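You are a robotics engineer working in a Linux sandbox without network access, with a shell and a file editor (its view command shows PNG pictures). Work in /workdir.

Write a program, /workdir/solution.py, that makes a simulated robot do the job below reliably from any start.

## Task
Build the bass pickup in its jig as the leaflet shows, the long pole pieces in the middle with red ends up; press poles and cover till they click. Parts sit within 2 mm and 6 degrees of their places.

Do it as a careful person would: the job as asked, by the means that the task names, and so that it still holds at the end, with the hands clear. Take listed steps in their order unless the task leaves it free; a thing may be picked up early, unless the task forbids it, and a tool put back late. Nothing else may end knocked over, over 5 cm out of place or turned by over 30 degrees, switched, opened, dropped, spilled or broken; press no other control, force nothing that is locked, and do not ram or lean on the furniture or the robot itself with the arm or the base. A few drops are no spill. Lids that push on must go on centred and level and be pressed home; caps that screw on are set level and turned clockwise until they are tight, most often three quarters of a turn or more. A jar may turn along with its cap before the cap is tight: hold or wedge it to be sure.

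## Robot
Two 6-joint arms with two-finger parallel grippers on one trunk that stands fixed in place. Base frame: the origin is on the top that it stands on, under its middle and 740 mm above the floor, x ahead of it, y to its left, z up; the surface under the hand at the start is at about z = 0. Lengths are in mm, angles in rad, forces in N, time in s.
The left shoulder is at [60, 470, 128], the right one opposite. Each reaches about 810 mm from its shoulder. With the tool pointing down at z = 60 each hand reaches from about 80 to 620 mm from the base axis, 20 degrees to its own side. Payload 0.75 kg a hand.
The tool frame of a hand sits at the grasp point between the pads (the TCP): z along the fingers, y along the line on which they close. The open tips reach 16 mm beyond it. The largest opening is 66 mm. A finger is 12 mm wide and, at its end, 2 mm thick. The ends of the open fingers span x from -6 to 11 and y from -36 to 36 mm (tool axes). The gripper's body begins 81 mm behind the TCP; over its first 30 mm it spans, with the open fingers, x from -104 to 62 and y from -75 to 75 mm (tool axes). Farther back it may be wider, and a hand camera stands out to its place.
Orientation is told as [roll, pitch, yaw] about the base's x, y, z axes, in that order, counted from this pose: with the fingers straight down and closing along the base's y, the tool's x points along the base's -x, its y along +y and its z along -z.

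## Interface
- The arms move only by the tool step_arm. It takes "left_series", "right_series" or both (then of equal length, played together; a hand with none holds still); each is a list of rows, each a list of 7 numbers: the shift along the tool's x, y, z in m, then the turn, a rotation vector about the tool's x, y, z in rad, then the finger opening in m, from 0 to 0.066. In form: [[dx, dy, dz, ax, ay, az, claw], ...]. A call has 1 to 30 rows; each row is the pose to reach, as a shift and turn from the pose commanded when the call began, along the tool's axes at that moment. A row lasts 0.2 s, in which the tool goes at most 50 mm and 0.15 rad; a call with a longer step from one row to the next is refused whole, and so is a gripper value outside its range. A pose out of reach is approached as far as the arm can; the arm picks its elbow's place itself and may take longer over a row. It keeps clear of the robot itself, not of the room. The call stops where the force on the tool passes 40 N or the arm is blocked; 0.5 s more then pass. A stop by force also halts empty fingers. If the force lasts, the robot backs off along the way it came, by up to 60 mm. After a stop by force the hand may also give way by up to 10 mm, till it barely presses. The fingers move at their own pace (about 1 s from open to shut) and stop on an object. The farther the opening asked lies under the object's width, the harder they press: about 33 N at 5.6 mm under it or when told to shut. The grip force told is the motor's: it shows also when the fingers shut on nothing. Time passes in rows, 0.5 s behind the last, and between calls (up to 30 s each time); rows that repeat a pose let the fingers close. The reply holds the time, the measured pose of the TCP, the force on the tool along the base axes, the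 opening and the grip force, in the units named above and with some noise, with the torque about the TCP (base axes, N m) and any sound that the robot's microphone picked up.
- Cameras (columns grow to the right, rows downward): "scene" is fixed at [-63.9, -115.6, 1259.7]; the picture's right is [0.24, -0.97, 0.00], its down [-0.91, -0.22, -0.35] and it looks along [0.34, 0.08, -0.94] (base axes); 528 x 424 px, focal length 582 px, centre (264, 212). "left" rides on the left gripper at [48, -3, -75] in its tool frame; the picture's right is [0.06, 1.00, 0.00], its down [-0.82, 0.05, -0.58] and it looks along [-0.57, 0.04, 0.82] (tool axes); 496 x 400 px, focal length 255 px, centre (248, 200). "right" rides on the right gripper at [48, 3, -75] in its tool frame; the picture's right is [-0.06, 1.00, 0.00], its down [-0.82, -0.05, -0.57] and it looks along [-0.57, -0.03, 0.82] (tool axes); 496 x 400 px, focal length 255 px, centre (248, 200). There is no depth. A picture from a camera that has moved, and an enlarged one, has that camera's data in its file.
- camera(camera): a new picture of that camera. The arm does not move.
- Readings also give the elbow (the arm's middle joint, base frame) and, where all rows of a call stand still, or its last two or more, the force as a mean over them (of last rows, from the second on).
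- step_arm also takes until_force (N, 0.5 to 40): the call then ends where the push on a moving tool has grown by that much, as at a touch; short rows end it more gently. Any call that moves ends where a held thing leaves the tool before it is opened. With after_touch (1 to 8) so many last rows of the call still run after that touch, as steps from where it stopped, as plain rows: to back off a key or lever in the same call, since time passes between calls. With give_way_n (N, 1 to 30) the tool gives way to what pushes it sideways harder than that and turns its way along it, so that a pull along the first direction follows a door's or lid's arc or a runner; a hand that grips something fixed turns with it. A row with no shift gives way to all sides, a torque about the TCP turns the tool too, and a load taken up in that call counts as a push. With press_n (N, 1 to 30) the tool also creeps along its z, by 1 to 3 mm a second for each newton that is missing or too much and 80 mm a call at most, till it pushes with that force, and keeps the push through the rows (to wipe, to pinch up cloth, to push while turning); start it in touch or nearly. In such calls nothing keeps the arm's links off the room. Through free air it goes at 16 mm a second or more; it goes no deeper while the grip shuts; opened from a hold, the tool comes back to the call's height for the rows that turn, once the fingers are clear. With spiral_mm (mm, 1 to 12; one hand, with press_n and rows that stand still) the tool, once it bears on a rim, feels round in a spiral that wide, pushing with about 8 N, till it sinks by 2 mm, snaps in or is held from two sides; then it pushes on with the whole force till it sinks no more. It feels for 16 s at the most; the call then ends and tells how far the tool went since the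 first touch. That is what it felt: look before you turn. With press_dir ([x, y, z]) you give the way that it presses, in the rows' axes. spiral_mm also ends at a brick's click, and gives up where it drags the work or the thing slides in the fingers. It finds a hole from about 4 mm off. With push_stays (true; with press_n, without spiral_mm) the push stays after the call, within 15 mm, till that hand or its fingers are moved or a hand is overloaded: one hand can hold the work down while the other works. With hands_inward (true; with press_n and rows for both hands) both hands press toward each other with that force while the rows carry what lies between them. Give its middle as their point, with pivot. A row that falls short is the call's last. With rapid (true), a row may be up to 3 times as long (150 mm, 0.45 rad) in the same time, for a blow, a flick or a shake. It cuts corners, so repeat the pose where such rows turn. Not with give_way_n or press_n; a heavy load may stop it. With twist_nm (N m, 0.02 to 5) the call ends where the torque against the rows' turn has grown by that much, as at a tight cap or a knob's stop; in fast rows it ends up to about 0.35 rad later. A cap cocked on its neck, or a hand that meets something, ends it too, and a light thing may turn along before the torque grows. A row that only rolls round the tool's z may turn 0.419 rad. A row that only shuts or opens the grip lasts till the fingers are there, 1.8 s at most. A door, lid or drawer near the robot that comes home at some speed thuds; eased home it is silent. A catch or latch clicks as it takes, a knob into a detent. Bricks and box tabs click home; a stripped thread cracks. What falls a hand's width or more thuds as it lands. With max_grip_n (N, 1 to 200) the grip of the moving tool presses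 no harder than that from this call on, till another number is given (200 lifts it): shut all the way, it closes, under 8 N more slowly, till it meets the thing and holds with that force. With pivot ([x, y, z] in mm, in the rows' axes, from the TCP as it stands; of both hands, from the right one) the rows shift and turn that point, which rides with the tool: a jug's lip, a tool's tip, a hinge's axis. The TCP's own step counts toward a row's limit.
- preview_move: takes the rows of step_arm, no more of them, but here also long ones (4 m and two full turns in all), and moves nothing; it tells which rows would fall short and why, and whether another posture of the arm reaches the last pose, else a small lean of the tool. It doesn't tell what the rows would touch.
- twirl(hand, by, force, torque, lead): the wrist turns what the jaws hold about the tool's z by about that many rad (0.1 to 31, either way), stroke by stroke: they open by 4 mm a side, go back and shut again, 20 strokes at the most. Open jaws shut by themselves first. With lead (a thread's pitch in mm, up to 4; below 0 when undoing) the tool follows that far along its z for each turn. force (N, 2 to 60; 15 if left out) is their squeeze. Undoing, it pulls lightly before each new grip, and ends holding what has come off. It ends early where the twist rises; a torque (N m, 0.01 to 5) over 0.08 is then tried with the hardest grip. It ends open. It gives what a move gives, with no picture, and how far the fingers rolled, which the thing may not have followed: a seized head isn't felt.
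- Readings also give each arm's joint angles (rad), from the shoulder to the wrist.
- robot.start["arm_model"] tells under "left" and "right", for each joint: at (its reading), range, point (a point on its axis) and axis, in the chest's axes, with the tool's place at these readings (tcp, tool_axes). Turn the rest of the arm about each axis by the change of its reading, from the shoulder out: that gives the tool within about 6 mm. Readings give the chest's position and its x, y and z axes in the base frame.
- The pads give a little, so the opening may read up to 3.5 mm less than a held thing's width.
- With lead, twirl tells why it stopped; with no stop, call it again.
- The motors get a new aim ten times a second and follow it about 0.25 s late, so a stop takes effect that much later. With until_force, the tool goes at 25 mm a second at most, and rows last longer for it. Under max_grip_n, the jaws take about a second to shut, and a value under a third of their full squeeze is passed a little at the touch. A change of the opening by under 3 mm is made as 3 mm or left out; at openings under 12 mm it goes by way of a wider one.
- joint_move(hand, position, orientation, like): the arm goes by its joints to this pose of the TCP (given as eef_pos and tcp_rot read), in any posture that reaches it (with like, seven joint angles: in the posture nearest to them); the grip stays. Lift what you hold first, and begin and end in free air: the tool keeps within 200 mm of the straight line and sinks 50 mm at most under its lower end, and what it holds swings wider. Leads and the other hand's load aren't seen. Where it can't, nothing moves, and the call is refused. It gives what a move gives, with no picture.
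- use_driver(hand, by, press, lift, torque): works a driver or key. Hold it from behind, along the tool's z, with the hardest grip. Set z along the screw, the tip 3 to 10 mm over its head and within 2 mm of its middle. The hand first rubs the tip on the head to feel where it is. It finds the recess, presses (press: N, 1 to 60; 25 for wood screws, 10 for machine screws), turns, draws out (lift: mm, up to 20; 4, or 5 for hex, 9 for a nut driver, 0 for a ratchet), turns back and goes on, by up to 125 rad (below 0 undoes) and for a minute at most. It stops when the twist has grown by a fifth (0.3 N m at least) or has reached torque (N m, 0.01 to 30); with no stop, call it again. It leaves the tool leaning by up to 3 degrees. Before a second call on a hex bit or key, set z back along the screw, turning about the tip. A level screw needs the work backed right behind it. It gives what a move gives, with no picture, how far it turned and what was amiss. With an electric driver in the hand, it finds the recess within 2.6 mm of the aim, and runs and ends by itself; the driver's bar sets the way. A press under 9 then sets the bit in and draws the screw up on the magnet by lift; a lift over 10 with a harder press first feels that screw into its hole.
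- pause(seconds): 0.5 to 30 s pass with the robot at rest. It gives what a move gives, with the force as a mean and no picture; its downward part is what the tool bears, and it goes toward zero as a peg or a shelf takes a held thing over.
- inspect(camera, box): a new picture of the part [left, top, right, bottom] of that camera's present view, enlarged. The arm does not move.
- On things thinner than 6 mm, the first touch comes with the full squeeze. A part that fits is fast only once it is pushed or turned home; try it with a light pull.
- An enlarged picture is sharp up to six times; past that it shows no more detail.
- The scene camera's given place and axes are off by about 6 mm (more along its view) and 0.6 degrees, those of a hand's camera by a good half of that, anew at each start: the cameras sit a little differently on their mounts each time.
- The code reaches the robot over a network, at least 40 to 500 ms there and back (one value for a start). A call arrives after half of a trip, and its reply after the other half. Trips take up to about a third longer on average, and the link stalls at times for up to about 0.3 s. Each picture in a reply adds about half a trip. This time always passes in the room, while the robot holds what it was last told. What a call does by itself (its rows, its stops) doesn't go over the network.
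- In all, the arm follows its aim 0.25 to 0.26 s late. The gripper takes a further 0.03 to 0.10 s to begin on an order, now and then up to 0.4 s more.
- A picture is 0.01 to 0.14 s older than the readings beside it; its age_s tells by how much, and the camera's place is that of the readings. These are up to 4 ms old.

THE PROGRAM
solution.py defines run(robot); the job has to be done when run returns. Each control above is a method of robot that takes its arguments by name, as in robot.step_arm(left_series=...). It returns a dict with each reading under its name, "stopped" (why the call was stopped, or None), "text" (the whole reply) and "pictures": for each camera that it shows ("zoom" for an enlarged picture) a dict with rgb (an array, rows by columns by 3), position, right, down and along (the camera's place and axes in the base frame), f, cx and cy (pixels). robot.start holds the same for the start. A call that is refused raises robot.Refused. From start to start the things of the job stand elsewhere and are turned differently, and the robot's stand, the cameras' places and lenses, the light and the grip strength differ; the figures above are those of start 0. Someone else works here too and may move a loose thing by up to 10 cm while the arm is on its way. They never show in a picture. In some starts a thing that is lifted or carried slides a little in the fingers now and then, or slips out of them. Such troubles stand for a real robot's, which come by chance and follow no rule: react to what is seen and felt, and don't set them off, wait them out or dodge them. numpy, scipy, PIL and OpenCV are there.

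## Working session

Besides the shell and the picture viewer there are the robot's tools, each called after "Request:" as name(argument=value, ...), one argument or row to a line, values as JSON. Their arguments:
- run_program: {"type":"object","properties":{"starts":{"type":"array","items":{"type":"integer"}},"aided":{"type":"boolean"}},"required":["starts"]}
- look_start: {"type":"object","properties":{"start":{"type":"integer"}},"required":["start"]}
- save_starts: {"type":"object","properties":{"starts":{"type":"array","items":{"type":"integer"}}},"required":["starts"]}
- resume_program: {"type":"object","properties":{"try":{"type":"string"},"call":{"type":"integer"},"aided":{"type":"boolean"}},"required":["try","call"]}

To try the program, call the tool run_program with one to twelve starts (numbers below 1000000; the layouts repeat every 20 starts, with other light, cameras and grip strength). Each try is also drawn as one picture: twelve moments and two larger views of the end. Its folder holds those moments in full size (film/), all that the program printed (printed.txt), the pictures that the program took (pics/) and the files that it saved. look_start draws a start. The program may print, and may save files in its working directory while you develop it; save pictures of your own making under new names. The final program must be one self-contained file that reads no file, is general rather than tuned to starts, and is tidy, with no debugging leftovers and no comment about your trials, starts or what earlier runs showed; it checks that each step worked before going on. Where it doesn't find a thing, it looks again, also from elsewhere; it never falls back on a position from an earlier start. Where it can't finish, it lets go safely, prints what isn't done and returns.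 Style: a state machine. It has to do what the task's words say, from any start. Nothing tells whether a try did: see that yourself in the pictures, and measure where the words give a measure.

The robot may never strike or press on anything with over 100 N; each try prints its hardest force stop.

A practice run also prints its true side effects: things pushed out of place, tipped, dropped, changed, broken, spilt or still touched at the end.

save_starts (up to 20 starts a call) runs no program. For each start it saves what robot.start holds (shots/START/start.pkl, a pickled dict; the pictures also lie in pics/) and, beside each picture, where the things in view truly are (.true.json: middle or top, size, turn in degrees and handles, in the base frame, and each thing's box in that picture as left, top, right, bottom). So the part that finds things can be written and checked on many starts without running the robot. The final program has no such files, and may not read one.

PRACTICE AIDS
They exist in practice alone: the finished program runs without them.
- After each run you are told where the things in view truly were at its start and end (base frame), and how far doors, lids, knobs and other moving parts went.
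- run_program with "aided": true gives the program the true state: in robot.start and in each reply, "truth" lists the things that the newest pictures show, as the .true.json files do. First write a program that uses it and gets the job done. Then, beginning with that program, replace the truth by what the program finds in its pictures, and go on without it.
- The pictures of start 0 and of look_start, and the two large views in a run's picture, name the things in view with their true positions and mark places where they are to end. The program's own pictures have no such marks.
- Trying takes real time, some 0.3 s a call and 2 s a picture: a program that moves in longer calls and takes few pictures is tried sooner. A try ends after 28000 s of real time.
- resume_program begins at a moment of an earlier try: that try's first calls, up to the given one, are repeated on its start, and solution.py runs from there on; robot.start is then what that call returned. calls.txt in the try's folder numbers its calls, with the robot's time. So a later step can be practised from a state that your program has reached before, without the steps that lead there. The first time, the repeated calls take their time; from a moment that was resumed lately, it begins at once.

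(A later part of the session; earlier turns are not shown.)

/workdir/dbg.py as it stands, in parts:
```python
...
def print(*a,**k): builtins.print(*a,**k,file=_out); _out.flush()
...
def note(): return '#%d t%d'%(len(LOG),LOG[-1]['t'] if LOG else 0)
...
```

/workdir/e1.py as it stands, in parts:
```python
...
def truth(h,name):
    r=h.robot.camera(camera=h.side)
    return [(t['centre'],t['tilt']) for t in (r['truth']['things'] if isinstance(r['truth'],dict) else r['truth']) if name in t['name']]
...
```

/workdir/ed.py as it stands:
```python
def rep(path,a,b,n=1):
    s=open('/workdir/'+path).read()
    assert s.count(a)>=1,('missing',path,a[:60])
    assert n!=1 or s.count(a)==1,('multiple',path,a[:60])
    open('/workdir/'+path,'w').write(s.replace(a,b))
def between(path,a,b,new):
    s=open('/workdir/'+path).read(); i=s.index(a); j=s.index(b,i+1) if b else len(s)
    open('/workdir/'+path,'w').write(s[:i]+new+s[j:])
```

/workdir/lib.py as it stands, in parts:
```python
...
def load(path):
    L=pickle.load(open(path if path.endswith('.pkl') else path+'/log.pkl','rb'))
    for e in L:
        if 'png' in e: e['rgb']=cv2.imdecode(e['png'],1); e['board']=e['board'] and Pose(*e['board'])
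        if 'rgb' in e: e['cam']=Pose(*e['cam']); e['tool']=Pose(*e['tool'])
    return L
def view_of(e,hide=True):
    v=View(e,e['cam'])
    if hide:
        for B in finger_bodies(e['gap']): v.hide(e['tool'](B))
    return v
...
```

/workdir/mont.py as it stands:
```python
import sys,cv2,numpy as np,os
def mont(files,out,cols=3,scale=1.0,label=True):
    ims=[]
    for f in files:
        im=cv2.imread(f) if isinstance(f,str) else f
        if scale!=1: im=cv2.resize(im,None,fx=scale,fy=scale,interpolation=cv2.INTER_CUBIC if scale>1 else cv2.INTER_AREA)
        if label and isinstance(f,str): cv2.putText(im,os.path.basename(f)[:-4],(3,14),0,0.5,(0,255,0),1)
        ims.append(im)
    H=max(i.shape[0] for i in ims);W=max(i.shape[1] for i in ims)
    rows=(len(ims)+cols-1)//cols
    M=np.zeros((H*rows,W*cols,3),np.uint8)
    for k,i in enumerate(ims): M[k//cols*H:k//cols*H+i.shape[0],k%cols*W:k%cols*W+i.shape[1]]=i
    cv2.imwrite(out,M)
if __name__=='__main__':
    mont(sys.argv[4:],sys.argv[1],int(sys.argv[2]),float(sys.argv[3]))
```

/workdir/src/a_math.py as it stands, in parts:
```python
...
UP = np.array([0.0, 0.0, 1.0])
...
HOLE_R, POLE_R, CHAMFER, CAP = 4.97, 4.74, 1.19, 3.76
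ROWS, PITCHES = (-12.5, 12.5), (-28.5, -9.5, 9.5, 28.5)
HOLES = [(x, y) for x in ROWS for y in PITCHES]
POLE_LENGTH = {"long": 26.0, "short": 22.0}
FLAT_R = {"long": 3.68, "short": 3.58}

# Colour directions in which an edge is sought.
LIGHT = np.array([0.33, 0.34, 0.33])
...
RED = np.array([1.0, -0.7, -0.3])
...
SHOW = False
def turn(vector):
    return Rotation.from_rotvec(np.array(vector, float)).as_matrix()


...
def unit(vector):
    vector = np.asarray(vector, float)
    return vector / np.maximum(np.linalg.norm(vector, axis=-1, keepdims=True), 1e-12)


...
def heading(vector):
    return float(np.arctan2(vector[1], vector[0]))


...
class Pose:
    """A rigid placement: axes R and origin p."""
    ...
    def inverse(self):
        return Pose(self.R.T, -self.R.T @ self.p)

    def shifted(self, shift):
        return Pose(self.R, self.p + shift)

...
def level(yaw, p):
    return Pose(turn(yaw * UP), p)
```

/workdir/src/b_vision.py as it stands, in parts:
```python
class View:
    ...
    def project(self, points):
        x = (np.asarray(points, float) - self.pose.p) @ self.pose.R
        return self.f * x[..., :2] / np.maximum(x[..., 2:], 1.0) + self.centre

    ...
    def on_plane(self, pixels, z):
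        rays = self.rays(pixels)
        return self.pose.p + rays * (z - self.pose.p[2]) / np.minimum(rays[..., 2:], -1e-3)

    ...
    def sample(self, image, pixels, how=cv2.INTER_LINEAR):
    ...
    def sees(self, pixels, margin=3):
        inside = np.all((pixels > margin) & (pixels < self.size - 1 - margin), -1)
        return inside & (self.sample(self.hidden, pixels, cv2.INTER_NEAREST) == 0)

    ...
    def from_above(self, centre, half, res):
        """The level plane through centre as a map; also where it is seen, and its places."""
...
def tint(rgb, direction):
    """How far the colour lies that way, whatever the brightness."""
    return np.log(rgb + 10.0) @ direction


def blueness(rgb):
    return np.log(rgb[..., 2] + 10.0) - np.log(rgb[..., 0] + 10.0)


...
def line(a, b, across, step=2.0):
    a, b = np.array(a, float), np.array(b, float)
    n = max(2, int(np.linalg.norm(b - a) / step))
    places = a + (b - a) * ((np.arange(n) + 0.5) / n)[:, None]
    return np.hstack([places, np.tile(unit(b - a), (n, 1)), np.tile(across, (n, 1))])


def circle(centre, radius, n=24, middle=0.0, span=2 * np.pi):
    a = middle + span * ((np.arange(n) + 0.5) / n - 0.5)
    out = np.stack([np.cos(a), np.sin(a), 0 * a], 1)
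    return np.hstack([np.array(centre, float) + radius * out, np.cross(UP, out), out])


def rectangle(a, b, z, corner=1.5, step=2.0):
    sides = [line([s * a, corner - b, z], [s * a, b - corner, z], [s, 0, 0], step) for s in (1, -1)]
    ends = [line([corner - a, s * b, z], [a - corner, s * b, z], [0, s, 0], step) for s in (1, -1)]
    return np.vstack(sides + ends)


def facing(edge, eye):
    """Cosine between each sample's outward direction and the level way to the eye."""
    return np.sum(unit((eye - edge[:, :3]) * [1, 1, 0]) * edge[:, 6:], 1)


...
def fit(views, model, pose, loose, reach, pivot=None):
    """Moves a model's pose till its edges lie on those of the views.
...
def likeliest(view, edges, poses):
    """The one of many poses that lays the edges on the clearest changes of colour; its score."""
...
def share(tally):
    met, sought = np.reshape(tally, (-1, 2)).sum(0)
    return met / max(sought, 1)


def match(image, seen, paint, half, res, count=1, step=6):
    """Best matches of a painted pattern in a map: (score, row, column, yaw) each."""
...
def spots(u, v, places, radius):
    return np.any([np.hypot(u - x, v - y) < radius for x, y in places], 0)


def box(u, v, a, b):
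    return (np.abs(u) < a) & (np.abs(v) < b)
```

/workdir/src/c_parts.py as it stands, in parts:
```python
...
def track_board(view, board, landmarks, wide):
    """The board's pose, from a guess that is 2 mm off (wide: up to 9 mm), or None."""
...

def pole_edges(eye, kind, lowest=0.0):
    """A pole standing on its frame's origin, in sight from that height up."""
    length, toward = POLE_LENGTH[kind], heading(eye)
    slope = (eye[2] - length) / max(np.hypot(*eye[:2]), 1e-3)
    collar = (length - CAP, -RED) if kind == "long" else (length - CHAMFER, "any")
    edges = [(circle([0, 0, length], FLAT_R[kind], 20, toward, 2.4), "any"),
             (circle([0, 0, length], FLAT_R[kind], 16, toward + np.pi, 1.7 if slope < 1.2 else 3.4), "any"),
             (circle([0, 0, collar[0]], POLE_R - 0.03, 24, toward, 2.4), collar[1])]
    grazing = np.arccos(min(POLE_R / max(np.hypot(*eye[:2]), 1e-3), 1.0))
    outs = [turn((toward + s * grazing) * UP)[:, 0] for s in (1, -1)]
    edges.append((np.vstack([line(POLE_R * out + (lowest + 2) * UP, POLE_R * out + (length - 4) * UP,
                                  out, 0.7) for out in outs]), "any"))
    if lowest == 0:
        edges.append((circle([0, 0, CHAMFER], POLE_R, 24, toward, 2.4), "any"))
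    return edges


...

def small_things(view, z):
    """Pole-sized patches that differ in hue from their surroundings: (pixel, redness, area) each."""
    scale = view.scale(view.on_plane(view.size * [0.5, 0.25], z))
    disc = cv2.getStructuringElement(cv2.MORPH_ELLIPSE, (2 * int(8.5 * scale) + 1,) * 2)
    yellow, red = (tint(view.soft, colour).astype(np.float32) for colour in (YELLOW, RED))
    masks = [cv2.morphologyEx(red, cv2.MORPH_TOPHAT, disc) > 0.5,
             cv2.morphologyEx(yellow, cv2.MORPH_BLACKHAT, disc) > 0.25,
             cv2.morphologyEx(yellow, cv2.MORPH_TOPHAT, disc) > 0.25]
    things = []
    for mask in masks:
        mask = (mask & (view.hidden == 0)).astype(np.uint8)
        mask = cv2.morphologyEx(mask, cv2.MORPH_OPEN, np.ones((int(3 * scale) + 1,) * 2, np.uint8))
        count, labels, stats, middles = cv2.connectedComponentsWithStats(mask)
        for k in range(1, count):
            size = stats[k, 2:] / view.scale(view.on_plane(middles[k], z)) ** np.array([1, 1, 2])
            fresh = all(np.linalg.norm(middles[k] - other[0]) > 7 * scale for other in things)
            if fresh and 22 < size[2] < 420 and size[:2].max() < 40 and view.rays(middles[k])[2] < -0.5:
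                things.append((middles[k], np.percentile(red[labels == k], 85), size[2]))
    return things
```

```bash
cd /workdir; cat src/e_job.py; cat dbg.py dbgrun.py e2.py build.sh lib.py ed.py resume.py
```

```text
class Trouble(Exception):
    """A step can't be done."""


def lean_of(held):
    """The lean of the tool at which a held thing stands upright."""
    return float(np.arctan2(-held.R[0, 2], -held.R[2, 2]))


class Job:
    """The assembly as a state machine: each state is a method that gives the next one."""

    def __init__(self, robot):
        self.robot = robot
        self.left, self.right = Hand(robot, "left"), Hand(robot, "right")
        self.hand = self.left
        self.board = None
        self.seated, self.wound, self.covered = {}, [], False
        self.tries = {}
        self.part = self.held = self.found = self.place = None

    # Shared steps

    def attempt(self, what, limit):
        self.tries[what] = self.tries.get(what, 0) + 1
        if self.tries[what] > limit:
            raise Trouble(f"too many tries: {what}")

    def park(self, hand):
        side = np.sign(hand.shoulder[1])
        hand.go(Pose(tool_axes(-side * 0.3), [290, side * 330, 240]))

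    def use(self, hand):
        """Makes this the hand at work and takes the other out of its way."""
        if hand is not self.hand:
            self.rise(self.hand, 150)
            self.park(self.hand)
        self.hand = hand
        return hand

    def rise(self, hand, z):
        if hand.pose.p[2] < z - 15:
            hand.go(hand.pose.shifted((z - hand.pose.p[2] + 8) * UP))

    def landmarks(self, eye):
        """The edges that the baseplate shows to an eye, if that is near and high enough."""
        edges = plate_edges(eye, [hole for hole in HOLES if hole not in self.seated and hole[0] not in self.wound])
        clear = eye[2] - PLATE_Z > 0.5 * np.hypot(*eye[:2]) and not self.covered
        return edges if clear else [(edge[:0], colour) for edge, colour in edges]

    def screen(self, view, hand):
        """Marks what is hidden by the parts in the jig and in the hand."""
        for hole, kind in self.seated.items():
            view.hide(self.board(kind.body + [*hole, FLOOR_Z]))
        for row in self.wound:
            view.hide(self.board(COIL.body + [row, 0, PLATE_Z]))
        if self.held is not None and hand is self.hand:
            view.hide((hand.pose @ self.held)(self.part.body))

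    def lock(self, hand, point=None, zoom=1.0, wide=False):
        """Looks, and corrects the hand's pose by the baseplate and the mat.  Gives the view or None."""
        view = hand.look(point, zoom)
        self.screen(view, hand)
        pose = track_board(view, self.board, self.landmarks, wide)
        if pose is None:
            return None
        old = hand.pose
        hand.correct(self.board @ pose.inverse() @ hand.pose)
        view.pose = hand.pose @ hand.mount
        if np.linalg.norm(hand.pose.p - old.p) > 3: print(' fix', hand.side, hand.pose.p - old.p, note())
        return view

    def sight_board(self, hand, around):
        """Seeks the baseplate from several places.  Gives the board's pose as the hand has it."""
        for aside in ([0, 0, 0], [-70, 70, 0], [-70, -70, 0], [50, -90, 0], [50, 90, 0]):
            if hand.face(around + aside, 270):
                view = hand.look()
                self.screen(view, hand)
                pose = find_board(view, around, self.landmarks)
                if pose is not None:
                    return pose
        raise Trouble("the baseplate isn't in sight")

    def settle_in(self, hand, around):
        """Ties a hand and its camera to the board; the first hand sets the board's frame."""
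        self.use(hand)
        side = np.sign(hand.shoulder[1])
        for aside in ([-30, 120, 0], [40, 170, 0], [-80, 200, 0]):
            hand.face(around + np.multiply(aside, [1, side, 1]), 220, lean=0.0)
            if hand.find_own_camera():
                break
        pose = self.sight_board(hand, around)
        if self.board is None:
            arm = turn(pose.yaw * UP) @ pose.inverse()(hand.pose.p)
            self.board = level(pose.yaw, (hand.pose.p - arm) * [1, 1, 0])
        hand.correct(self.board @ pose.inverse() @ hand.pose)
        for spot, distance in (([0, 0], 190), ([-50, 50], 200), ([0, 90], 200), ([60, 110], 200)):
            hand.face(self.board([spot[0], side * spot[1], MAT_Z]), distance)
            self.lock(hand, wide=True)

    # States

    def locate(self):
        self.settle_in(self.right, np.array([340.0, -50.0, PLATE_Z]))
        self.settle_in(self.left, self.board(PLATE_Z * UP))
        print('board', self.board.p, np.degrees(self.board.yaw), self.left.base, self.right.base)
        self.yaw = self.board.yaw - np.pi / 2
        far = [self.board([*hole, 52]) for hole in HOLES]
        for self.lean in np.arange(0.3, 0.9, 0.02):
            if all(self.left.reaches(Pose(tool_axes(self.yaw, self.lean - 0.1), p)) for p in far):
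                return self.choose_hole
        raise Trouble("the baseplate is out of reach")

    def choose_hole(self):
        waiting = sorted((hole for hole in HOLES if hole not in self.seated),
                         key=lambda hole: (abs(hole[1]), hole[1], -hole[0]))
        if not waiting:
            return self.find_coil
        self.hole = waiting[0]
        self.kind = "long" if abs(self.hole[1]) < 19 else "short"
        return self.find_pole

    def find_pole(self):
        self.attempt(("pole", self.hole), 6)
        hand, length = self.left, POLE_LENGTH[self.kind]
        self.rise(hand, 110)
        for spot in ([30, 180], [0, 215], [80, 150]):
            hand.face(self.board([*spot, MAT_Z]), 240, self.yaw + 0.4)
            view = self.lock(hand, reach=5.0) or hand.look()
            things = []
            for pixel, red, area in small_things(view, 30):
                top = view.on_plane(pixel, MAT_Z + length - 1)
                in_jig = np.all(np.abs(self.board.inverse()(top)[:2]) < [44, 74])
                if not in_jig and (red > 0.8) == (self.kind == "long"):
                    things.append((np.linalg.norm(top - self.board([*spot, 0])) + abs(area - 80), top))
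            for _, top in sorted(things, key=lambda thing: thing[0])[:8]:
                self.found = standing_pole(hand.look(top, 6), self.kind, top - (length - 1) * UP, 3.5)
                if self.found is not None:
                    return self.take_pole
        raise Trouble(f"no {self.kind} pole is in sight")

    def take_pole(self):
        hand, axes = self.left, tool_axes(self.yaw, self.lean)
        way_to = lambda pole: hand.way_down(Pose(axes, pole.p + POLE_GRIP * UP - axes @ TIP), TIP)
        hand.opening = 26.0
        hand.hover(way_to(self.found), 30)
        self.lock(hand)
        foot = self.found.p
        pole = standing_pole(hand.look(foot + 20 * UP, 4), self.kind, foot, 4.5)
        if pole is None:
            return self.find_pole
        if np.linalg.norm(hand.miss(way_to(pole))[0]) > 4:
            hand.hover(way_to(pole), 30)
        if not hand.lower(way_to(pole), 0.3, 3.5):
            hand.lift(50)
            return self.find_pole
        print(' grasp', hand.miss(way_to(pole)), pole.p - self.found.p, note())
        hand.grip(0.0)
        self.held = hand.pose.inverse() @ pole
        self.held.p[1] = 0
        hand.lift(58, straight=11)
        return self.carry_pole if self.sight_held_pole() else self.let_go

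    def sight_held_pole(self):
        hand = self.left
        if not 6 < hand.gap < 10.5:
            return False
        view = hand.look((hand.pose @ self.held)(POLE_LENGTH[self.kind] / 2 * UP), 4)
        held = held_pole(view, hand.pose, self.kind, self.held)
        if held is not None:
            if np.linalg.norm(held.p - self.held.p) > 0.7: print('  slid', held.p - self.held.p, np.degrees(lean_of(held) - lean_of(self.held)))
            self.held = held
        return held is not None

    def way_to_hole(self):
        axes = tool_axes(self.yaw, lean_of(self.held))
        return self.left.way_down(Pose(axes, self.board([*self.hole, PLATE_Z]) - axes @ self.held.p), self.held.p)

    def carry_pole(self):
        self.attempt(("insert", self.hole), 12)
        hand = self.left
        hand.hover(self.way_to_hole(), 27)
        locked = self.lock(hand) or self.lock(hand, reach=7.0)
        if not self.sight_held_pole():
            return self.let_go
        near = np.linalg.norm(hand.miss(self.way_to_hole())[0]) < 3
        print(' hover', hand.miss(self.way_to_hole()), note())
        return self.insert_pole if locked and near else self.carry_pole

    def insert_pole(self):
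        hand, mouth = self.left, self.board([*self.hole, PLATE_Z])
        hand.lower(self.way_to_hole(), 15)
        self.lock(hand, mouth, 2, 1.5)
        if not self.sight_held_pole():
            return self.let_go
        way, clicks = self.way_to_hole(), hand.clicks
        hand.lower(way, 4.0)
        aside, above = hand.miss(way)
        print(' aim', self.hole, aside[:2], round(above, 1), end=' ')
        if np.linalg.norm(aside) < 1.2:
            hand.sink(way, above + 4.5, step=2.5)
            eased = hand.command
            for k in range(16):
                depth = -hand.miss(way)[1]
                print('%.1f/%.0f' % (depth, hand.force[2]), end=' ')
                if hand.clicks > clicks or depth > 7 or (k > 1 and depth < 1.5):
                    break
                hand.shift(-2.0 * (UP + 0.33 * hand.outward(mouth)))
            print('CLICK' if hand.clicks > clicks else 'none', (hand.pose(way.point) - mouth)[:2], note())
            if hand.clicks > clicks or depth > 3:
                self.clicked = hand.clicks > clicks
                hand.travel(Pose(eased.R, hand.command.p + 0.6 * (eased.p - hand.command.p)))
                hand.grip(20.0)
                hand.lift(42, straight=6)
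                return self.check_pole
        hand.lift(30)
        return self.carry_pole if self.sight_held_pole() else self.let_go

    def check_pole(self):
        hand, foot = self.left, self.board([*self.hole, FLOOR_Z])
        self.seated[self.hole] = self.kind
        self.lock(hand)
        pole = standing_pole(hand.look(foot + 20 * UP, 5), self.kind, foot, 2.0, 12, (0.02, 2.0))
        print(' seated', None if pole is None else (pole(POLE_LENGTH[self.kind] * UP) - foot - POLE_LENGTH[self.kind] * UP), 't', hand.reply['time'])
        return self.choose_hole

    def let_go(self):
        raise Trouble("the pole is lost")

    def find_coil(self):
        return None
import pickle, builtins, os, time as _time
LOG=[]; STATES=[]; CALLS=[0]; TAG=['']; JOB=[]
np.set_printoptions(precision=2,suppress=True,linewidth=190,legacy='1.25')
_out=open('dbg.txt','w')
def print(*a,**k): builtins.print(*a,**k,file=_out); _out.flush()
_look=Hand.look
def _l(self,point=None,zoom=1.0):
    v=_look(self,point,zoom); keep(v,self.side,self.pose,self.gap,self.reply['time']); return v
def keep(v,side,pose,gap,t):
    ok,j=cv2.imencode('.png',v.rgb.astype(np.uint8))
    LOG.append(dict(tag=TAG[0],side=side,png=j,f=v.f,cx=v.centre[0]+.5,cy=v.centre[1]+.5,cam=(v.pose.R,v.pose.p),tool=(pose.R,pose.p),gap=gap,t=t,job=freeze({k:x for k,x in vars(JOB[0]).items() if k not in('left','right','tries','hand')}) if JOB else None,board=None if not JOB or JOB[0].board is None else (JOB[0].board.R,JOB[0].board.p)))
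Hand.look=_l
def tag(t): TAG[0]=t
def note(): return '#%d t%d'%(len(LOG),LOG[-1]['t'] if LOG else 0)
def dump(): pickle.dump(LOG,open('log.pkl','wb')); pickle.dump(STATES,open('states.pkl','wb'))
class Counted:
    def __init__(s,r): s._r=r; s.start=r.start; s.Refused=r.Refused
    def __getattr__(s,n):
        f=getattr(s._r,n)
        def g(**k):
            CALLS[0]+=1
            return f(**k)
        return g
def freeze(o,top=False):
    if isinstance(o,Counted): return '__robot__'
    if isinstance(o,Hand) and not top: return '__hand__'+o.side
    if isinstance(o,dict): return {k:(freeze(v,k in('left','right')) if k not in('pictures','rgb') else None) for k,v in o.items()}
    if isinstance(o,list): return [freeze(v) for v in o]
    if isinstance(o,tuple): return tuple(freeze(v) for v in o)
    if type(o).__name__=='method': return '__method__'+o.__name__
    if hasattr(o,'__dict__') and type(o).__name__ in globals(): return {'__cls__':type(o).__name__,**freeze(vars(o))}
    return o
def thaw(o,robot):
    if isinstance(o,str) and o=='__robot__': return robot
    if isinstance(o,dict):
        d={k:thaw(v,robot) for k,v in o.items() if k!='__cls__'}
        if '__cls__' in o:
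            x=object.__new__(globals()[o['__cls__']]); vars(x).update(d); return x
        return d
    if isinstance(o,list): return [thaw(v,robot) for v in o]
    if isinstance(o,tuple): return tuple(thaw(v,robot) for v in o)
    return o
def begin(robot):
    robot=Counted(robot)
    if robot.start['time']>0.5:
        name,calls,t,frozen=pickle.load(open('/workdir/resume.pkl','rb')); job=thaw(frozen,robot); CALLS[0]=calls
        for k,v in vars(job).items():
            if isinstance(v,str) and v.startswith('__hand__'): setattr(job,k,getattr(job,v[8:]))
            if isinstance(v,str) and v.startswith('__method__'): setattr(job,k,getattr(job,v[10:]))
        for h in (job.left,job.right): h.lens['rgb']=np.zeros((400,496,3),np.uint8)
        print('resumed',name,calls,t,robot.start['time'])
    else: job,name=Job(robot),'locate'
    JOB.append(job); return job,getattr(job,name)
def drive(job,state,until=lambda s:False):
    while state:
        tag(state.__name__); STATES.append((state.__name__,CALLS[0],max(job.left.reply['time'],job.right.reply['time']),freeze(job)))
        if until(state): return state
        state=state()
def guarded(f):
    try: f()
    except Trouble as t: print('TROUBLE',t,TAG,note())
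    except Exception:
        import traceback; print(traceback.format_exc()); builtins.print('CRASH')
    finally: dump()
MOVES=[]
_play=Hand.play
def _p(self,path,**o):
    r=_play(self,path,**o)
    MOVES.append(dict(tag=TAG[0],side=self.side,t=self.reply['time'],n=len(path),c=self.chain.inverse(self.command,self.q)[0],q=self.q.copy(),cmd=self.command.p.copy(),read=self.reading.p.copy(),pose=(self.pose.R,self.pose.p),f=self.force.copy(),gap=self.gap,call=CALLS[0],pics=len(LOG)))
    return r
Hand.play=_p
_dump=dump
def dump(): _dump(); pickle.dump(MOVES,open('moves.pkl','wb'))
def run(robot):
    job,state=begin(robot)
    guarded(lambda: drive(job,state))
    for h in (job.left,job.right): job.rise(h,150); job.park(h)
def run(robot):
    job,state=begin(robot); R=job.right; L=job.left
    def go():
        job.locate()
        T=robot.start['truth']; T=T['things'] if isinstance(T,dict) else T
        pickle.dump(T,open('truth.pkl','wb'))
        tag('poles')
        for spot in ([35,173],[100,120],[-60,150],[0,40]):
            L.face(job.board([*spot,MAT_Z]),260,job.yaw+.4); v=job.lock(L,wide=True)
            if spot[0]==100:
                for px,red,area in small_things(v or L.look(),20)[:0]: pass
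                L.look(job.board([114,143,16]),6)
        job.use(R)
        for spot in ([110,-110],[110,70],[-110,-150],[0,-200]):
            tag('survey'); print(R.face(job.board([*spot,MAT_Z]),330,job.board.yaw),end=' '); job.lock(R,wide=True)
            r=robot.camera(camera='right')['truth']; r=r['things'] if isinstance(r,dict) else r
            for t in r:
                if t['name'] in('pickup coil','pickup cover') and abs(t['centre'][0]-job.board.p[0]-spot[0])<90:
                    tag(t['name'][7:]); R.look(np.array(t['centre']),3.2); LOG[-1]['truth']=t
    guarded(go)
#!/bin/bash
# build.sh [experiment files]: solution.py = src parts + given files
cd /workdir
python3 - "$@" <<'P'
import glob,sys
fs=sorted(glob.glob('src/[a-y]_*.py'))+sys.argv[1:]
open('solution.py','w').write('\n\n'.join(open(f).read().rstrip('\n')+'\n' for f in fs))
compile(open('solution.py').read(),'s','exec')
P
import glob,pickle
for _f in sorted(glob.glob('/workdir/src/[a-y]_*.py')): exec(compile(open(_f).read(),_f,'exec'))
np.set_printoptions(precision=2,suppress=True,linewidth=170)
def load(path):
    L=pickle.load(open(path if path.endswith('.pkl') else path+'/log.pkl','rb'))
    for e in L:
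        if 'png' in e: e['rgb']=cv2.imdecode(e['png'],1); e['board']=e['board'] and Pose(*e['board'])
        if 'rgb' in e: e['cam']=Pose(*e['cam']); e['tool']=Pose(*e['tool'])
    return L
def view_of(e,hide=True):
    v=View(e,e['cam'])
    if hide:
        for B in finger_bodies(e['gap']): v.hide(e['tool'](B))
    return v
import mont
def draw(v,edges,pose=None,img=None,col=(0,255,0)):
    img=np.clip(v.rgb,0,255).astype(np.uint8).copy() if img is None else img
    for e in edges:
        e=e[0] if isinstance(e,tuple) else e
        P=e[:,:3] if pose is None else pose(e[:,:3])
        for u in v.project(P):
            if 0<=u[0]<img.shape[1]-1 and 0<=u[1]<img.shape[0]-1: img[int(round(u[1])),int(round(u[0]))]=col
    return img
def thawed(o):
    if isinstance(o,dict):
        d={k:thawed(v) for k,v in o.items() if k!='__cls__'}
        if '__cls__' in o:
            x=object.__new__(globals()[o['__cls__']]); vars(x).update(d); return x
        return d
    if isinstance(o,(list,tuple)): return type(o)(thawed(v) for v in o)
    return o
def save(ims,cols=4,sc=1): mont.mont([im[...,::-1] for im in ims],'/workdir/tmp/m.png',cols,sc)
def rep(path,a,b,n=1):
    s=open('/workdir/'+path).read()
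    assert s.count(a)>=1,('missing',path,a[:60])
    assert n!=1 or s.count(a)==1,('multiple',path,a[:60])
    open('/workdir/'+path,'w').write(s.replace(a,b))
def between(path,a,b,new):
    s=open('/workdir/'+path).read(); i=s.index(a); j=s.index(b,i+1) if b else len(s)
    open('/workdir/'+path,'w').write(s[:i]+new+s[j:])
import pickle,sys
S=pickle.load(open(sys.argv[1]+'/states.pkl','rb'))
if len(sys.argv)<3: print(' '.join('%d:%s@%d'%(i,s[0],s[1]) for i,s in enumerate(S)))
else:
    s=S[int(sys.argv[2])]; pickle.dump(s,open('/workdir/resume.pkl','wb')); print(s[:3], [l for l in open(sys.argv[1]+'/calls.txt') if l.startswith('%d '%s[1])])
```

```bash
cd /workdir; for d in runs/017_*; do echo $d; cat $d/dbg.txt | cut -c1-200; echo; done; cat show.py; python3 -c "
import json;T=json.load(open('shots/0/pics/000_scene.true.json'));T=T['things'] if isinstance(T,dict) else T
for t in T: print({k:v for k,v in t.items() if k!='box'})" | cut -c1-260
```

```text
runs/017_start10
board [342.37 -52.86   0.  ] -2.5576250667351763 [19.91  7.13 -0.51] [-17.36  14.94   0.82]
 fix left [-2.18  2.32 -0.82] #16 t39
True True  fix right [ 3.04  0.66 -3.18] #23 t52
True True 

runs/017_start14
board [342.63 -40.06   0.  ] 0.21371737788692133 [-9.57  0.07 -3.15] [ 9.38  7.1  -0.67]
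True True True True 

runs/017_start17
board [353.72 -56.39  -0.  ] -0.23672750325498976 [ 8.01 -7.1  -1.28] [ -2.91 -12.13  -1.82]
 fix left [2.   2.34 0.32] #16 t39
True True True True 

runs/017_start18
board [294.   -98.98   0.  ] 2.694669308203833 [-31.23  -8.46  -4.03] [17.84 -6.01  0.39]
True True  fix right [ 4.13  0.29 -0.97] #21 t55
True  fix right [ 2.18 -1.33  4.09] #24 t59
True 

runs/017_start2
board [351.65 -53.32  -0.  ] -1.3935624324950036 [24.51  3.66 -1.96] [-10.07  -1.59  -2.34]
True True True True 

runs/017_start5
board [343.45   3.61  -0.  ] 1.440808594555251 [-10.03   2.5   -1.66] [11.79 -4.69 -2.09]
 fix left [ 0.14  3.89 -1.67] #16 t49
 fix left [ 2.09 -3.09  2.97] #17 t52
True True True True 

from lib import *
import sys
L=load(sys.argv[1]); tags=sys.argv[2].split(',') if len(sys.argv)>2 and sys.argv[2]!='all' else None
cols=int(sys.argv[3]) if len(sys.argv)>3 else 4; sc=float(sys.argv[4]) if len(sys.argv)>4 else 1
sl=eval('slice(%s)'%sys.argv[5]) if len(sys.argv)>5 else slice(None)
ims=[]
for i,e in enumerate(L):
    if 'rgb' in e and (tags is None or e['tag'] in tags):
        im=e['rgb'][...,::-1].copy(); cv2.putText(im,'%d %s %s t%d'%(i,e['side'][0],e['tag'],e['t']),(3,16),0,.6,(0,255,0),1); ims.append(im)
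print(len(ims)); mont.mont(ims[sl],'tmp/m.png',cols,sc)
{'name': 'pickup coil', 'centre': [393.0, -140.0, 18.0], 'size': [85.0, 24.0, 12.0], 'yaw': -3.0, 'tilt': 0, 'foot_top_z': [12.0, 24.0]}
{'name': 'pickup coil', 'centre': [486.0, -223.0, 18.0], 'size': [85.0, 24.0, 12.0], 'yaw': -98.0, 'tilt': 0, 'foot_top_z': [12.0, 24.0]}
{'name': 'short pole piece', 'centre': [380.0, 165.0, 23.0], 'size': [10.0, 10.0, 22.0], 'yaw': -90.0, 'tilt': 0, 'foot_top_z': [12.0, 34.0]}
{'name': 'long pole piece', 'centre': [425.0, 165.0, 25.0], 'size': [10.0, 10.0, 26.0], 'yaw': -90.0, 'tilt': 0, 'foot_top_z': [12.0, 38.0]}
{'name': 'long pole piece', 'centre': [335.0, 165.0, 25.0], 'size': [10.0, 10.0, 26.0], 'yaw': -90.0, 'tilt': 0, 'foot_top_z': [12.0, 38.0]}
{'name': 'short pole piece', 'centre': [380.0, 81.0, 23.0], 'size': [10.0, 10.0, 22.0], 'yaw': -90.0, 'tilt': 0, 'foot_top_z': [12.0, 34.0]}
{'name': 'short pole piece', 'centre': [425.0, 81.0, 23.0], 'size': [10.0, 10.0, 22.0], 'yaw': -90.0, 'tilt': 0, 'foot_top_z': [12.0, 34.0]}
{'name': 'long pole piece', 'centre': [380.0, 123.0, 25.0], 'size': [10.0, 10.0, 26.0], 'yaw': -90.0, 'tilt': 0, 'foot_top_z': [12.0, 38.0]}
{'name': 'long pole piece', 'centre': [425.0, 123.0, 25.0], 'size': [10.0, 10.0, 26.0], 'yaw': -90.0, 'tilt': 0, 'foot_top_z': [12.0, 38.0]}
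{'name': 'short pole piece', 'centre': [335.0, 123.0, 23.0], 'size': [10.0, 10.0, 22.0], 'yaw': -90.0, 'tilt': 0, 'foot_top_z': [12.0, 34.0]}
{'name': 'pickup cover', 'centre': [211.0, -132.0, 18.0], 'size': [96.0, 56.0, 19.0], 'yaw': -89.0, 'tilt': 17, 'foot_top_z': [0.0, 35.0]}
{'name': 'pickup baseplate', 'centre': [345.0, -50.0, 29.0], 'size': [116.0, 56.0, 7.0], 'yaw': -90.0, 'tilt': 0, 'foot_top_z': [26.0, 33.0]}
{'name': 'pickup project board', 'centre': [365.0, -50.0, 16.0], 'size': [520.0, 280.0, 32.0], 'yaw': -90.0, 'tilt': 0, 'foot_top_z': [0.0, 32.0]}
{'name': 'pickup leaflet', 'centre': [636.0, -56.0, 133.0], 'size': [420.0, 193.0, 265.0], 'yaw': -88.0, 'tilt': 0, 'foot_top_z': [0.0, 265.0]}
{'name': 'tour t-shirt', 'centre': [364.0, 436.0, 35.0], 'corners': [[461.0, 433.0, 31.0], [347.0, 559.0, 5.0], [249.0, 466.0, 3.0], [415.0, 350.0, 59.0]], 'top_z': 103.0, 'own_corners': [[388.0, 376.0, 1.0], [341.0, 427.0, 1.0], [375.0, 542.0, 1.0], [403.0, 4
```

```bash
cd /workdir; python3 - <<'P'
from lib import *
ims=[]
for s in (2,10,18):
    L=load('runs/017_start%d'%s)
    for i,e in enumerate(L):
        if e['tag']=='survey' and e['f']<300: 
            ims.append(e['rgb'])
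    print(s,len(ims))
import mont
mont.mont([im[...,::-1] for im in ims],'tmp/m.png',4,0.8)
P
python3 - <<'P'
import json
for s in range(20):
    T=json.load(open('/workdir/shots/%d/pics/000_scene.true.json'%s));T=T['things'] if isinstance(T,dict) else T
    p=[t for t in T if t['name']=='pickup baseplate'][0]['centre']
    print(s,[(t['name'][7:],int(t['centre'][0]-p[0]),int(t['centre'][1]-p[1]),int(t['centre'][2]),int(t['yaw']),t['tilt']) for t in T if t['name'] in('pickup coil','pickup cover')], [t['name'] for t in T if 'pickup' not in t['name'] and 'pole' not in t['name']])
P
```

```text
2 4
10 8
18 12
0 [('coil', 48, -90, 18, -3, 0), ('coil', 141, -173, 18, -98, 0), ('cover', -134, -82, 18, -89, 17)] ['tour t-shirt']
1 [('coil', 110, 58, 18, -61, 0), ('coil', 104, -49, 18, -15, 0), ('cover', -119, -131, 22, -127, 0)] ['tour t-shirt']
2 [('coil', 81, -215, 18, 57, 0), ('coil', 177, -159, 6, 91, 0), ('cover', -118, -187, 22, 59, 0)] ['tour t-shirt']
3 [('coil', 79, -129, 18, -121, 0), ('coil', 84, 17, 18, 65, 0), ('cover', -131, -146, 20, -143, 11)] ['tour t-shirt', 'orange patch plug']
4 [('coil', 97, -130, 18, -105, 0), ('coil', 104, 21, 18, 97, 0), ('cover', -123, -151, 21, -150, 12)] ['tour t-shirt', 'orange patch plug']
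5 [('coil', 107, 27, 18, 11, 0), ('coil', 123, -190, 18, 105, 0), ('cover', -140, -116, 18, 111, 11)] ['tour t-shirt', 'orange patch plug']
6 [('coil', 105, -23, 18, -48, 0), ('coil', 96, -159, 18, -10, 0), ('cover', -134, -186, 19, -77, 14)] ['tour t-shirt', 'orange patch plug']
7 [('coil', 136, 60, 18, -11, 0), ('coil', 33, -165, 18, -95, 0), ('cover', -87, -152, 22, 108, 0)] ['tour t-shirt']
8 [('coil', 35, -208, 18, -49, 0), ('coil', 135, -68, 18, 143, 0)] ['tour t-shirt']
9 [('coil', 56, -142, 18, 20, 0), ('coil', 132, 55, 18, -169, 0), ('cover', -79, -234, 22, 180, 0)] ['tour t-shirt', 'orange patch plug']
10 [('coil', 142, -83, 18, 127, 0), ('coil', 123, 140, 18, 100, 0), ('cover', -117, -124, 22, -169, 0)] ['tour t-shirt', 'orange patch plug']
11 [('coil', 41, -159, 18, -78, 0), ('coil', 98, 20, 18, 90, 0), ('cover', -108, -228, 22, -21, 0)] ['tour t-shirt', 'orange patch plug']
12 [('coil', 120, -198, 18, 59, 0), ('coil', 120, -51, 18, 96, 0), ('cover', -150, -164, 16, -84, 13)] ['tour t-shirt', 'orange patch plug']
13 [('coil', 118, 67, 18, 123, 0), ('coil', 33, -165, 18, -95, 0), ('cover', -118, -120, 22, 89, 0)] ['tour t-shirt']
14 [('coil', 138, 146, 18, 126, 0), ('coil', 144, -48, 18, -48, 0), ('cover', -84, -254, 22, -102, 0)] ['tour t-shirt']
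15 [('coil', 149, -72, 18, 81, 0), ('coil', 33, -165, 18, -95, 0), ('cover', -73, -143, 22, 13, 0)] ['tour t-shirt']
16 [('coil', 134, -114, 18, -103, 0), ('coil', 58, -201, 18, -46, 0), ('cover', -104, -107, 22, -152, 0)] ['tour t-shirt']
17 [('coil', 126, -92, 18, -133, 0), ('coil', 103, -211, 18, 12, 0), ('cover', -140, -195, 17, 88, 14)] ['tour t-shirt']
18 [('coil', 137, -26, 18, -110, 0), ('coil', 63, -209, 18, -153, 0), ('cover', -60, -267, 20, -88, 13)] ['tour t-shirt']
19 [('coil', 96, -82, 18, 126, 0), ('coil', 119, 37, 18, -157, 0), ('cover', -46, -197, 22, -112, 0)] ['tour t-shirt', 'orange patch plug']
```

View /workdir/tmp/m.png

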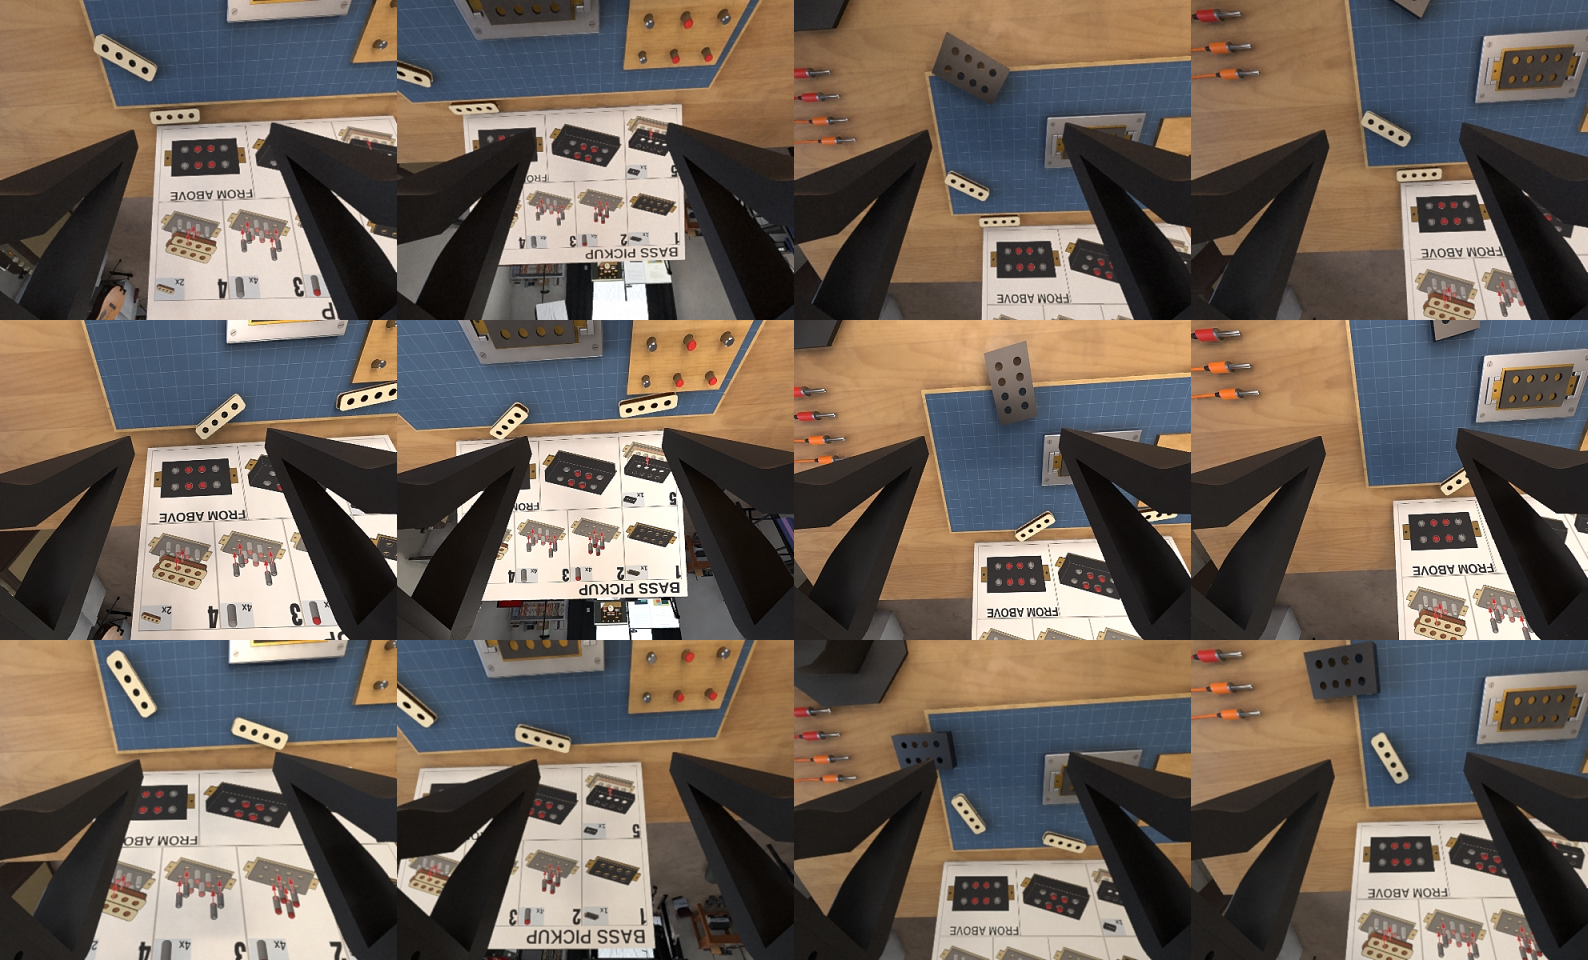

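```bash
cd /workdir; cp src/e_job.py tmp/e_job_old.py; cp src/c_parts.py tmp/c_parts_old.py; python3 - <<'P'
from ed import *
between('src/c_parts.py','def pole_edges(','def small_things(','''class Pole:
    """A pole piece.  Its origin is under its foot, z along it."""

    def __init__(self, name, height, flat, red):
        self.name, self.height, self.flat, self.red = name, height, flat, red
        self.top, self.width = height * UP, 2 * POLE_R
        self.body = np.vstack([circle(z * UP, POLE_R, 12)[:, :3] for z in (0, height)])

    def edges(self, eye, lowest=0.0):
        """What an eye sees of it from that height up: its top first, its foot last."""
        toward, away = heading(eye), max(np.hypot(*eye[:2]), 1e-3)
        slope = (eye[2] - self.height) / away
        collar = (self.height - CAP, -RED) if self.red else (self.height - CHAMFER, "any")
        far = circle(self.top, self.flat, 16, toward + np.pi, 1.7 if slope < 1.2 else 3.4)
        outs = [turn((toward + s * np.arccos(min(POLE_R / away, 1.0))) * UP)[:, 0] for s in (1, -1)]
        sides = [line(POLE_R * out + (lowest + 2) * UP, POLE_R * out + self.top - 4 * UP, out, 0.7)
                 for out in outs]
        foot = (CHAMFER * UP, POLE_R) if slope > 0.7 else (0 * UP, self.flat)
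        return [(circle(self.top, self.flat, 20, toward, 2.4), "any"),
                (far if slope > 0.3 else far[:0], "any"),
                (circle(collar[0] * UP, POLE_R - 0.03, 24, toward, 2.4), collar[1]),
                (np.vstack(sides), "any"),
                (circle(*foot, 24, toward, 2.4)[:0 if lowest else None], "any")]

    def in_hand(self, view, start, closing):
        """Its pose between the fingers, or None.  There it can only slide and rock."""
        eye, rock = start.inverse()(view.pose.p), start.R.T @ closing
        ray = unit(eye - self.top)
        rocked = [Pose(R, self.top - R @ self.top)
                  for R in (turn(a * rock) for a in np.arange(-0.2, 0.21, 0.025))]
        tries = [start @ pose.shifted(b * np.cross(rock, ray) + c * ray)
                 for pose in rocked for b in np.arange(-5, 5.1, 0.35) for c in (-4, 0, 4)]
        pose = likeliest(view, self.edges(eye), tries)[0]
        pose, tally = fit([view], self.edges, pose, [0.03, 0.03, 1e-4, 2, 2, 2], 0.6, self.top)
        if SHOW or share(tally) < 0.8: print('  held tally', tally.tolist(), note())
        return pose if share(tally) > 0.65 and tally[-1, 0] >= 8 else None

    def standing(self, view, foot, doubt, lowest=10.0, loose=(0.003, 0.3)):
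        """Its pose, upright with its foot near a place, or None."""
        model = lambda eye: self.edges(eye, lowest)
        steps = np.arange(-doubt, doubt + 0.1, 0.35)
        tries = [Pose(p=foot + [x, y, 0]) for x in steps for y in steps]
        pose = likeliest(view, model(view.pose.p - foot), tries)[0]
        pose, tally = fit([view], model, pose, [loose[0], loose[0], 1e-4, 2, 2, loose[1]], 0.6, self.top)
        if SHOW or share(tally[:3]) < 0.8: print('  standing tally', tally.tolist(), note())
        clear = share(tally[:3]) > 0.7 and tally[:3, 0].sum() >= 30
        return pose if clear and is_red(view, pose(self.top)) == self.red else None


class Slab:
    """A coil or the cover: a block with holes.  Its origin is under its middle, y along it."""

    def __init__(self, name, half, height, corner, lip, holes, hole_r, shade):
        self.name, self.half, self.height, self.corner, self.lip = name, half, height, corner, lip
        self.holes, self.hole_r, self.shade = holes, hole_r, shade
        self.top, self.width = height * UP, 2 * half[0]
        self.body = np.array([[x * half[0], y * half[1], z] for x in (1, -1) for y in (1, -1)
                              for z in (0, height)])

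    def edges(self, eye):
        """Its outline and the near rims of its holes."""
        top, lower = (rectangle(*self.half, z, self.corner, 1.0) for z in (self.height, self.height - self.lip))
        near = facing(top, eye) > 0
        outline = [top[~near], lower[near]] + [top[near]] * (self.lip > 5)
        rims = np.vstack([circle([x, y, self.height], self.hole_r) for x, y in self.holes])
        return [(np.vstack(outline), "any"), (rims[facing(rims, eye) > -0.2], "any")]

    def paint(self, u, v):
        return box(u, v, self.half[1], self.half[0]) & ~spots(v, u, self.holes, self.hole_r)

    def sightings(self, view, z, count):
        """Level poses at which something like it shows in a wide view, with its top at z."""
        centre = view.on_plane(view.size * [0.5, 0.2], z)
        image, seen, places = view.from_above(centre, (230, 230), 0.6)
        if seen.sum() < 3000:
            return []
        found = match(self.shade(image), seen, self.paint, np.add(self.half[::-1], 5), 0.6, count)
        return [(score, level(yaw + np.pi / 2, places[row, column] - self.top))
                for score, row, column, yaw in found if score > 0.3]

    def lying(self, view, guess, reach):
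        """Its pose near a guess, and the share of its edges that are met."""
        pose, tally = fit([view], self.edges, guess, [0.1, 0.1, 0.1, 6, 6, 6], reach, self.top)
        return pose, tally


def brightness(rgb):
    return np.log(rgb @ LIGHT + 10).astype(np.float32)


def dullness(rgb):
    """High where the colour is a dark neutral."""
    hue = blueness(rgb)
    return np.exp(-((hue + 0.05) / 0.3) ** 2) * np.clip((170 - rgb @ LIGHT) / 50, 0, 1)


LONG, SHORT = Pole("long pole", 26.0, 3.68, True), Pole("short pole", 22.0, 3.58, False)
COIL = Slab("coil", (12.0, 42.5), 12.0, 5.0, 1.3, [(0.0, y) for y in PITCHES], 4.98, brightness)
COVER = Slab("cover", (28.0, 48.0), 19.0, 1.5, 19.0, HOLES, 5.08, dullness)


def is_red(view, point):
    return tint(view.sample(view.soft, view.project(point)), RED) > 0.55


''')
rep('src/a_math.py','''POLE_LENGTH = {"long": 26.0, "short": 22.0}
FLAT_R = {"long": 3.68, "short": 3.58}
''','')
P
echo "note=lambda:''" >> lib.py
cat > t1.py <<'P'
from lib import *
import time
def truths(d):
    T=pickle.load(open(d+'/truth.pkl','rb')); return T
ims=[]
for d in sorted(glob.glob('runs/01[67]_start*')):
    if d.startswith('runs/016') and d[-2:] not in('t0','12'): continue
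    L=load(d); s=int(d.split('start')[1])
    import json
    T=json.load(open('shots/%d/pics/000_scene.true.json'%s));T=T['things'] if isinstance(T,dict) else T
    P=np.array([t for t in T if t['name']=='pickup baseplate'][0]['centre'])*[1,1,0]
    for i,e in enumerate(L):
        if e['tag']!='survey': continue
        v=view_of(e); B=e['board']
        pose=track_board(v,B,plate_edges,True)
        if pose is not None: v.pose=B@pose.inverse()@v.pose
        out=[]
        for part,z in((COIL,24),(COVER,31)):
            t0=time.time()
            tr=[np.array(t['centre'])-P for t in T if t['name']=='pickup '+part.name]
            vis=[bool(v.sees(v.project(B(c)))) for c in tr]
            r=[]
            for sc,p in part.sightings(v,z,4):
                c=B.inverse()(p(part.top/2)); dd=min([np.linalg.norm((c-x)[:2]) for x in tr]+[99])
                r.append('%.2f%s'%(sc,'*%d'%dd if dd<20 else ''))
            out.append('%s vis%d %s'%(part.name,sum(vis),' '.join(r)))
        print(s,i,' | '.join(out),'%.1fs'%(time.time()-t0))
P
python3 t1.py
```

```text
0 21 coil vis2 0.86*0 0.76*1 0.61 0.60*19 | cover vis0 0.39 0.38 0.31 0.31 0.1s
0 24 coil vis2 0.84*1 0.64*19 0.58 0.58 | cover vis0 0.56 0.45 0.43 0.42 0.1s
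0 27 coil vis2 0.90*0 0.58 0.55 0.51 | cover vis1 0.88*1 0.36 0.35 0.34 0.1s
0 29 coil vis2 0.87*0 0.60*1 0.59*19 0.56 | cover vis0 0.52 0.31 0.1s
12 21 coil vis2 0.86*0 0.86*0 0.64 0.63*19 | cover vis0 0.43 0.36 0.33 0.31 0.1s
12 24 coil vis2 0.86*0 0.69*19 0.64 0.63 | cover vis0 0.52 0.52 0.44 0.43 0.1s
12 27 coil vis2 0.54 0.52 0.50 0.50 | cover vis1 0.86*1 0.38 0.36 0.31 0.1s
12 29 coil vis1 0.88*0 0.65 0.60 0.59 | cover vis0 0.57 0.41 0.38 0.33 0.1s
10 19 coil vis2 0.82*1 0.63 0.57 0.57 | cover vis0 0.39 0.35 0.30 0.1s
10 22 coil vis2 0.82*0 0.72*0 0.66*19 0.59 | cover vis0 0.53 0.42 0.42 0.41 0.1s
10 25 coil vis1 0.51 0.51 0.50 0.50 | cover vis1 0.78*0 0.34 0.31 0.1s
10 27 coil vis1 0.58*0 0.55 0.52 0.52 | cover vis0 0.57 0.31 0.1s
14 17 coil vis2 0.87*0 0.62 0.61 0.61 | cover vis0 0.38 0.36 0.35 0.34 0.1s
14 20 coil vis2 0.83*2 0.80*0 0.61*19 0.57 | cover vis0 0.51 0.47 0.43 0.41 0.1s
14 23 coil vis1 0.49 0.48 0.47 0.47 | cover vis1 0.63*1 0.32 0.31 0.31 0.1s
14 25 coil vis0 0.56 0.54 0.50 0.49 | cover vis1 0.44*4 0.43 0.41 0.36 0.1s
17 17 coil vis2 0.87*0 0.85*0 0.70*19 0.65*19 | cover vis0 0.43 0.40 0.35 0.33 0.1s
17 20 coil vis2 0.80*0 0.66*19 0.61 0.61 | cover vis0 0.47 0.45 0.44 0.40 0.1s
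17 23 coil vis2 0.71*1 0.55 0.54 0.50 | cover vis1 0.80*1 0.34 0.33 0.31 0.1s
17 25 coil vis2 0.88*0 0.71*1 0.70 0.69 | cover vis0 0.60 0.47 0.41 0.33 0.1s
18 17 coil vis2 0.91*0 0.87*0 0.65 0.63 | cover vis0 0.41 0.41 0.37 0.1s
18 20 coil vis2 0.84*0 0.64 0.62 0.59 | cover vis0 0.59 0.41 0.38 0.35 0.1s
18 23 coil vis2 0.90*0 0.60 0.59 0.50 | cover vis1 0.47*2 0.41 0.40 0.37 0.1s
18 25 coil vis1 0.90*1 0.68*19 0.59 0.58 | cover vis1 0.79*0 0.41 0.40 0.37 0.1s
2 17 coil vis2 0.83*6 0.82*0 0.65*18 0.65 | cover vis0 0.43 0.41 0.31 0.1s
2 20 coil vis1 0.64*17 0.60 0.59 0.59 | cover vis0 0.52 0.45 0.41 0.39 0.1s
2 23 coil vis2 0.77*1 0.63 0.62*19 0.51 | cover vis1 0.78*0 0.38 0.32 0.32 0.1s
2 25 coil vis2 0.85*0 0.79*7 0.68*19 0.60 | cover vis0 0.41 0.1s
5 17 coil vis2 0.86*0 0.84*0 0.69 0.62 | cover vis0 0.41 0.40 0.38 0.38 0.1s
5 20 coil vis2 0.83*0 0.59*19 0.55 0.54 | cover vis0 0.50 0.40 0.40 0.39 0.2s
5 23 coil vis1 0.50 0.49 0.49 0.47 | cover vis1 0.56*1 0.51 0.46 0.45 0.1s
5 25 coil vis1 0.85*0 0.60 0.59 0.55 | cover vis0 0.56 0.50 0.45 0.43 0.1s
```

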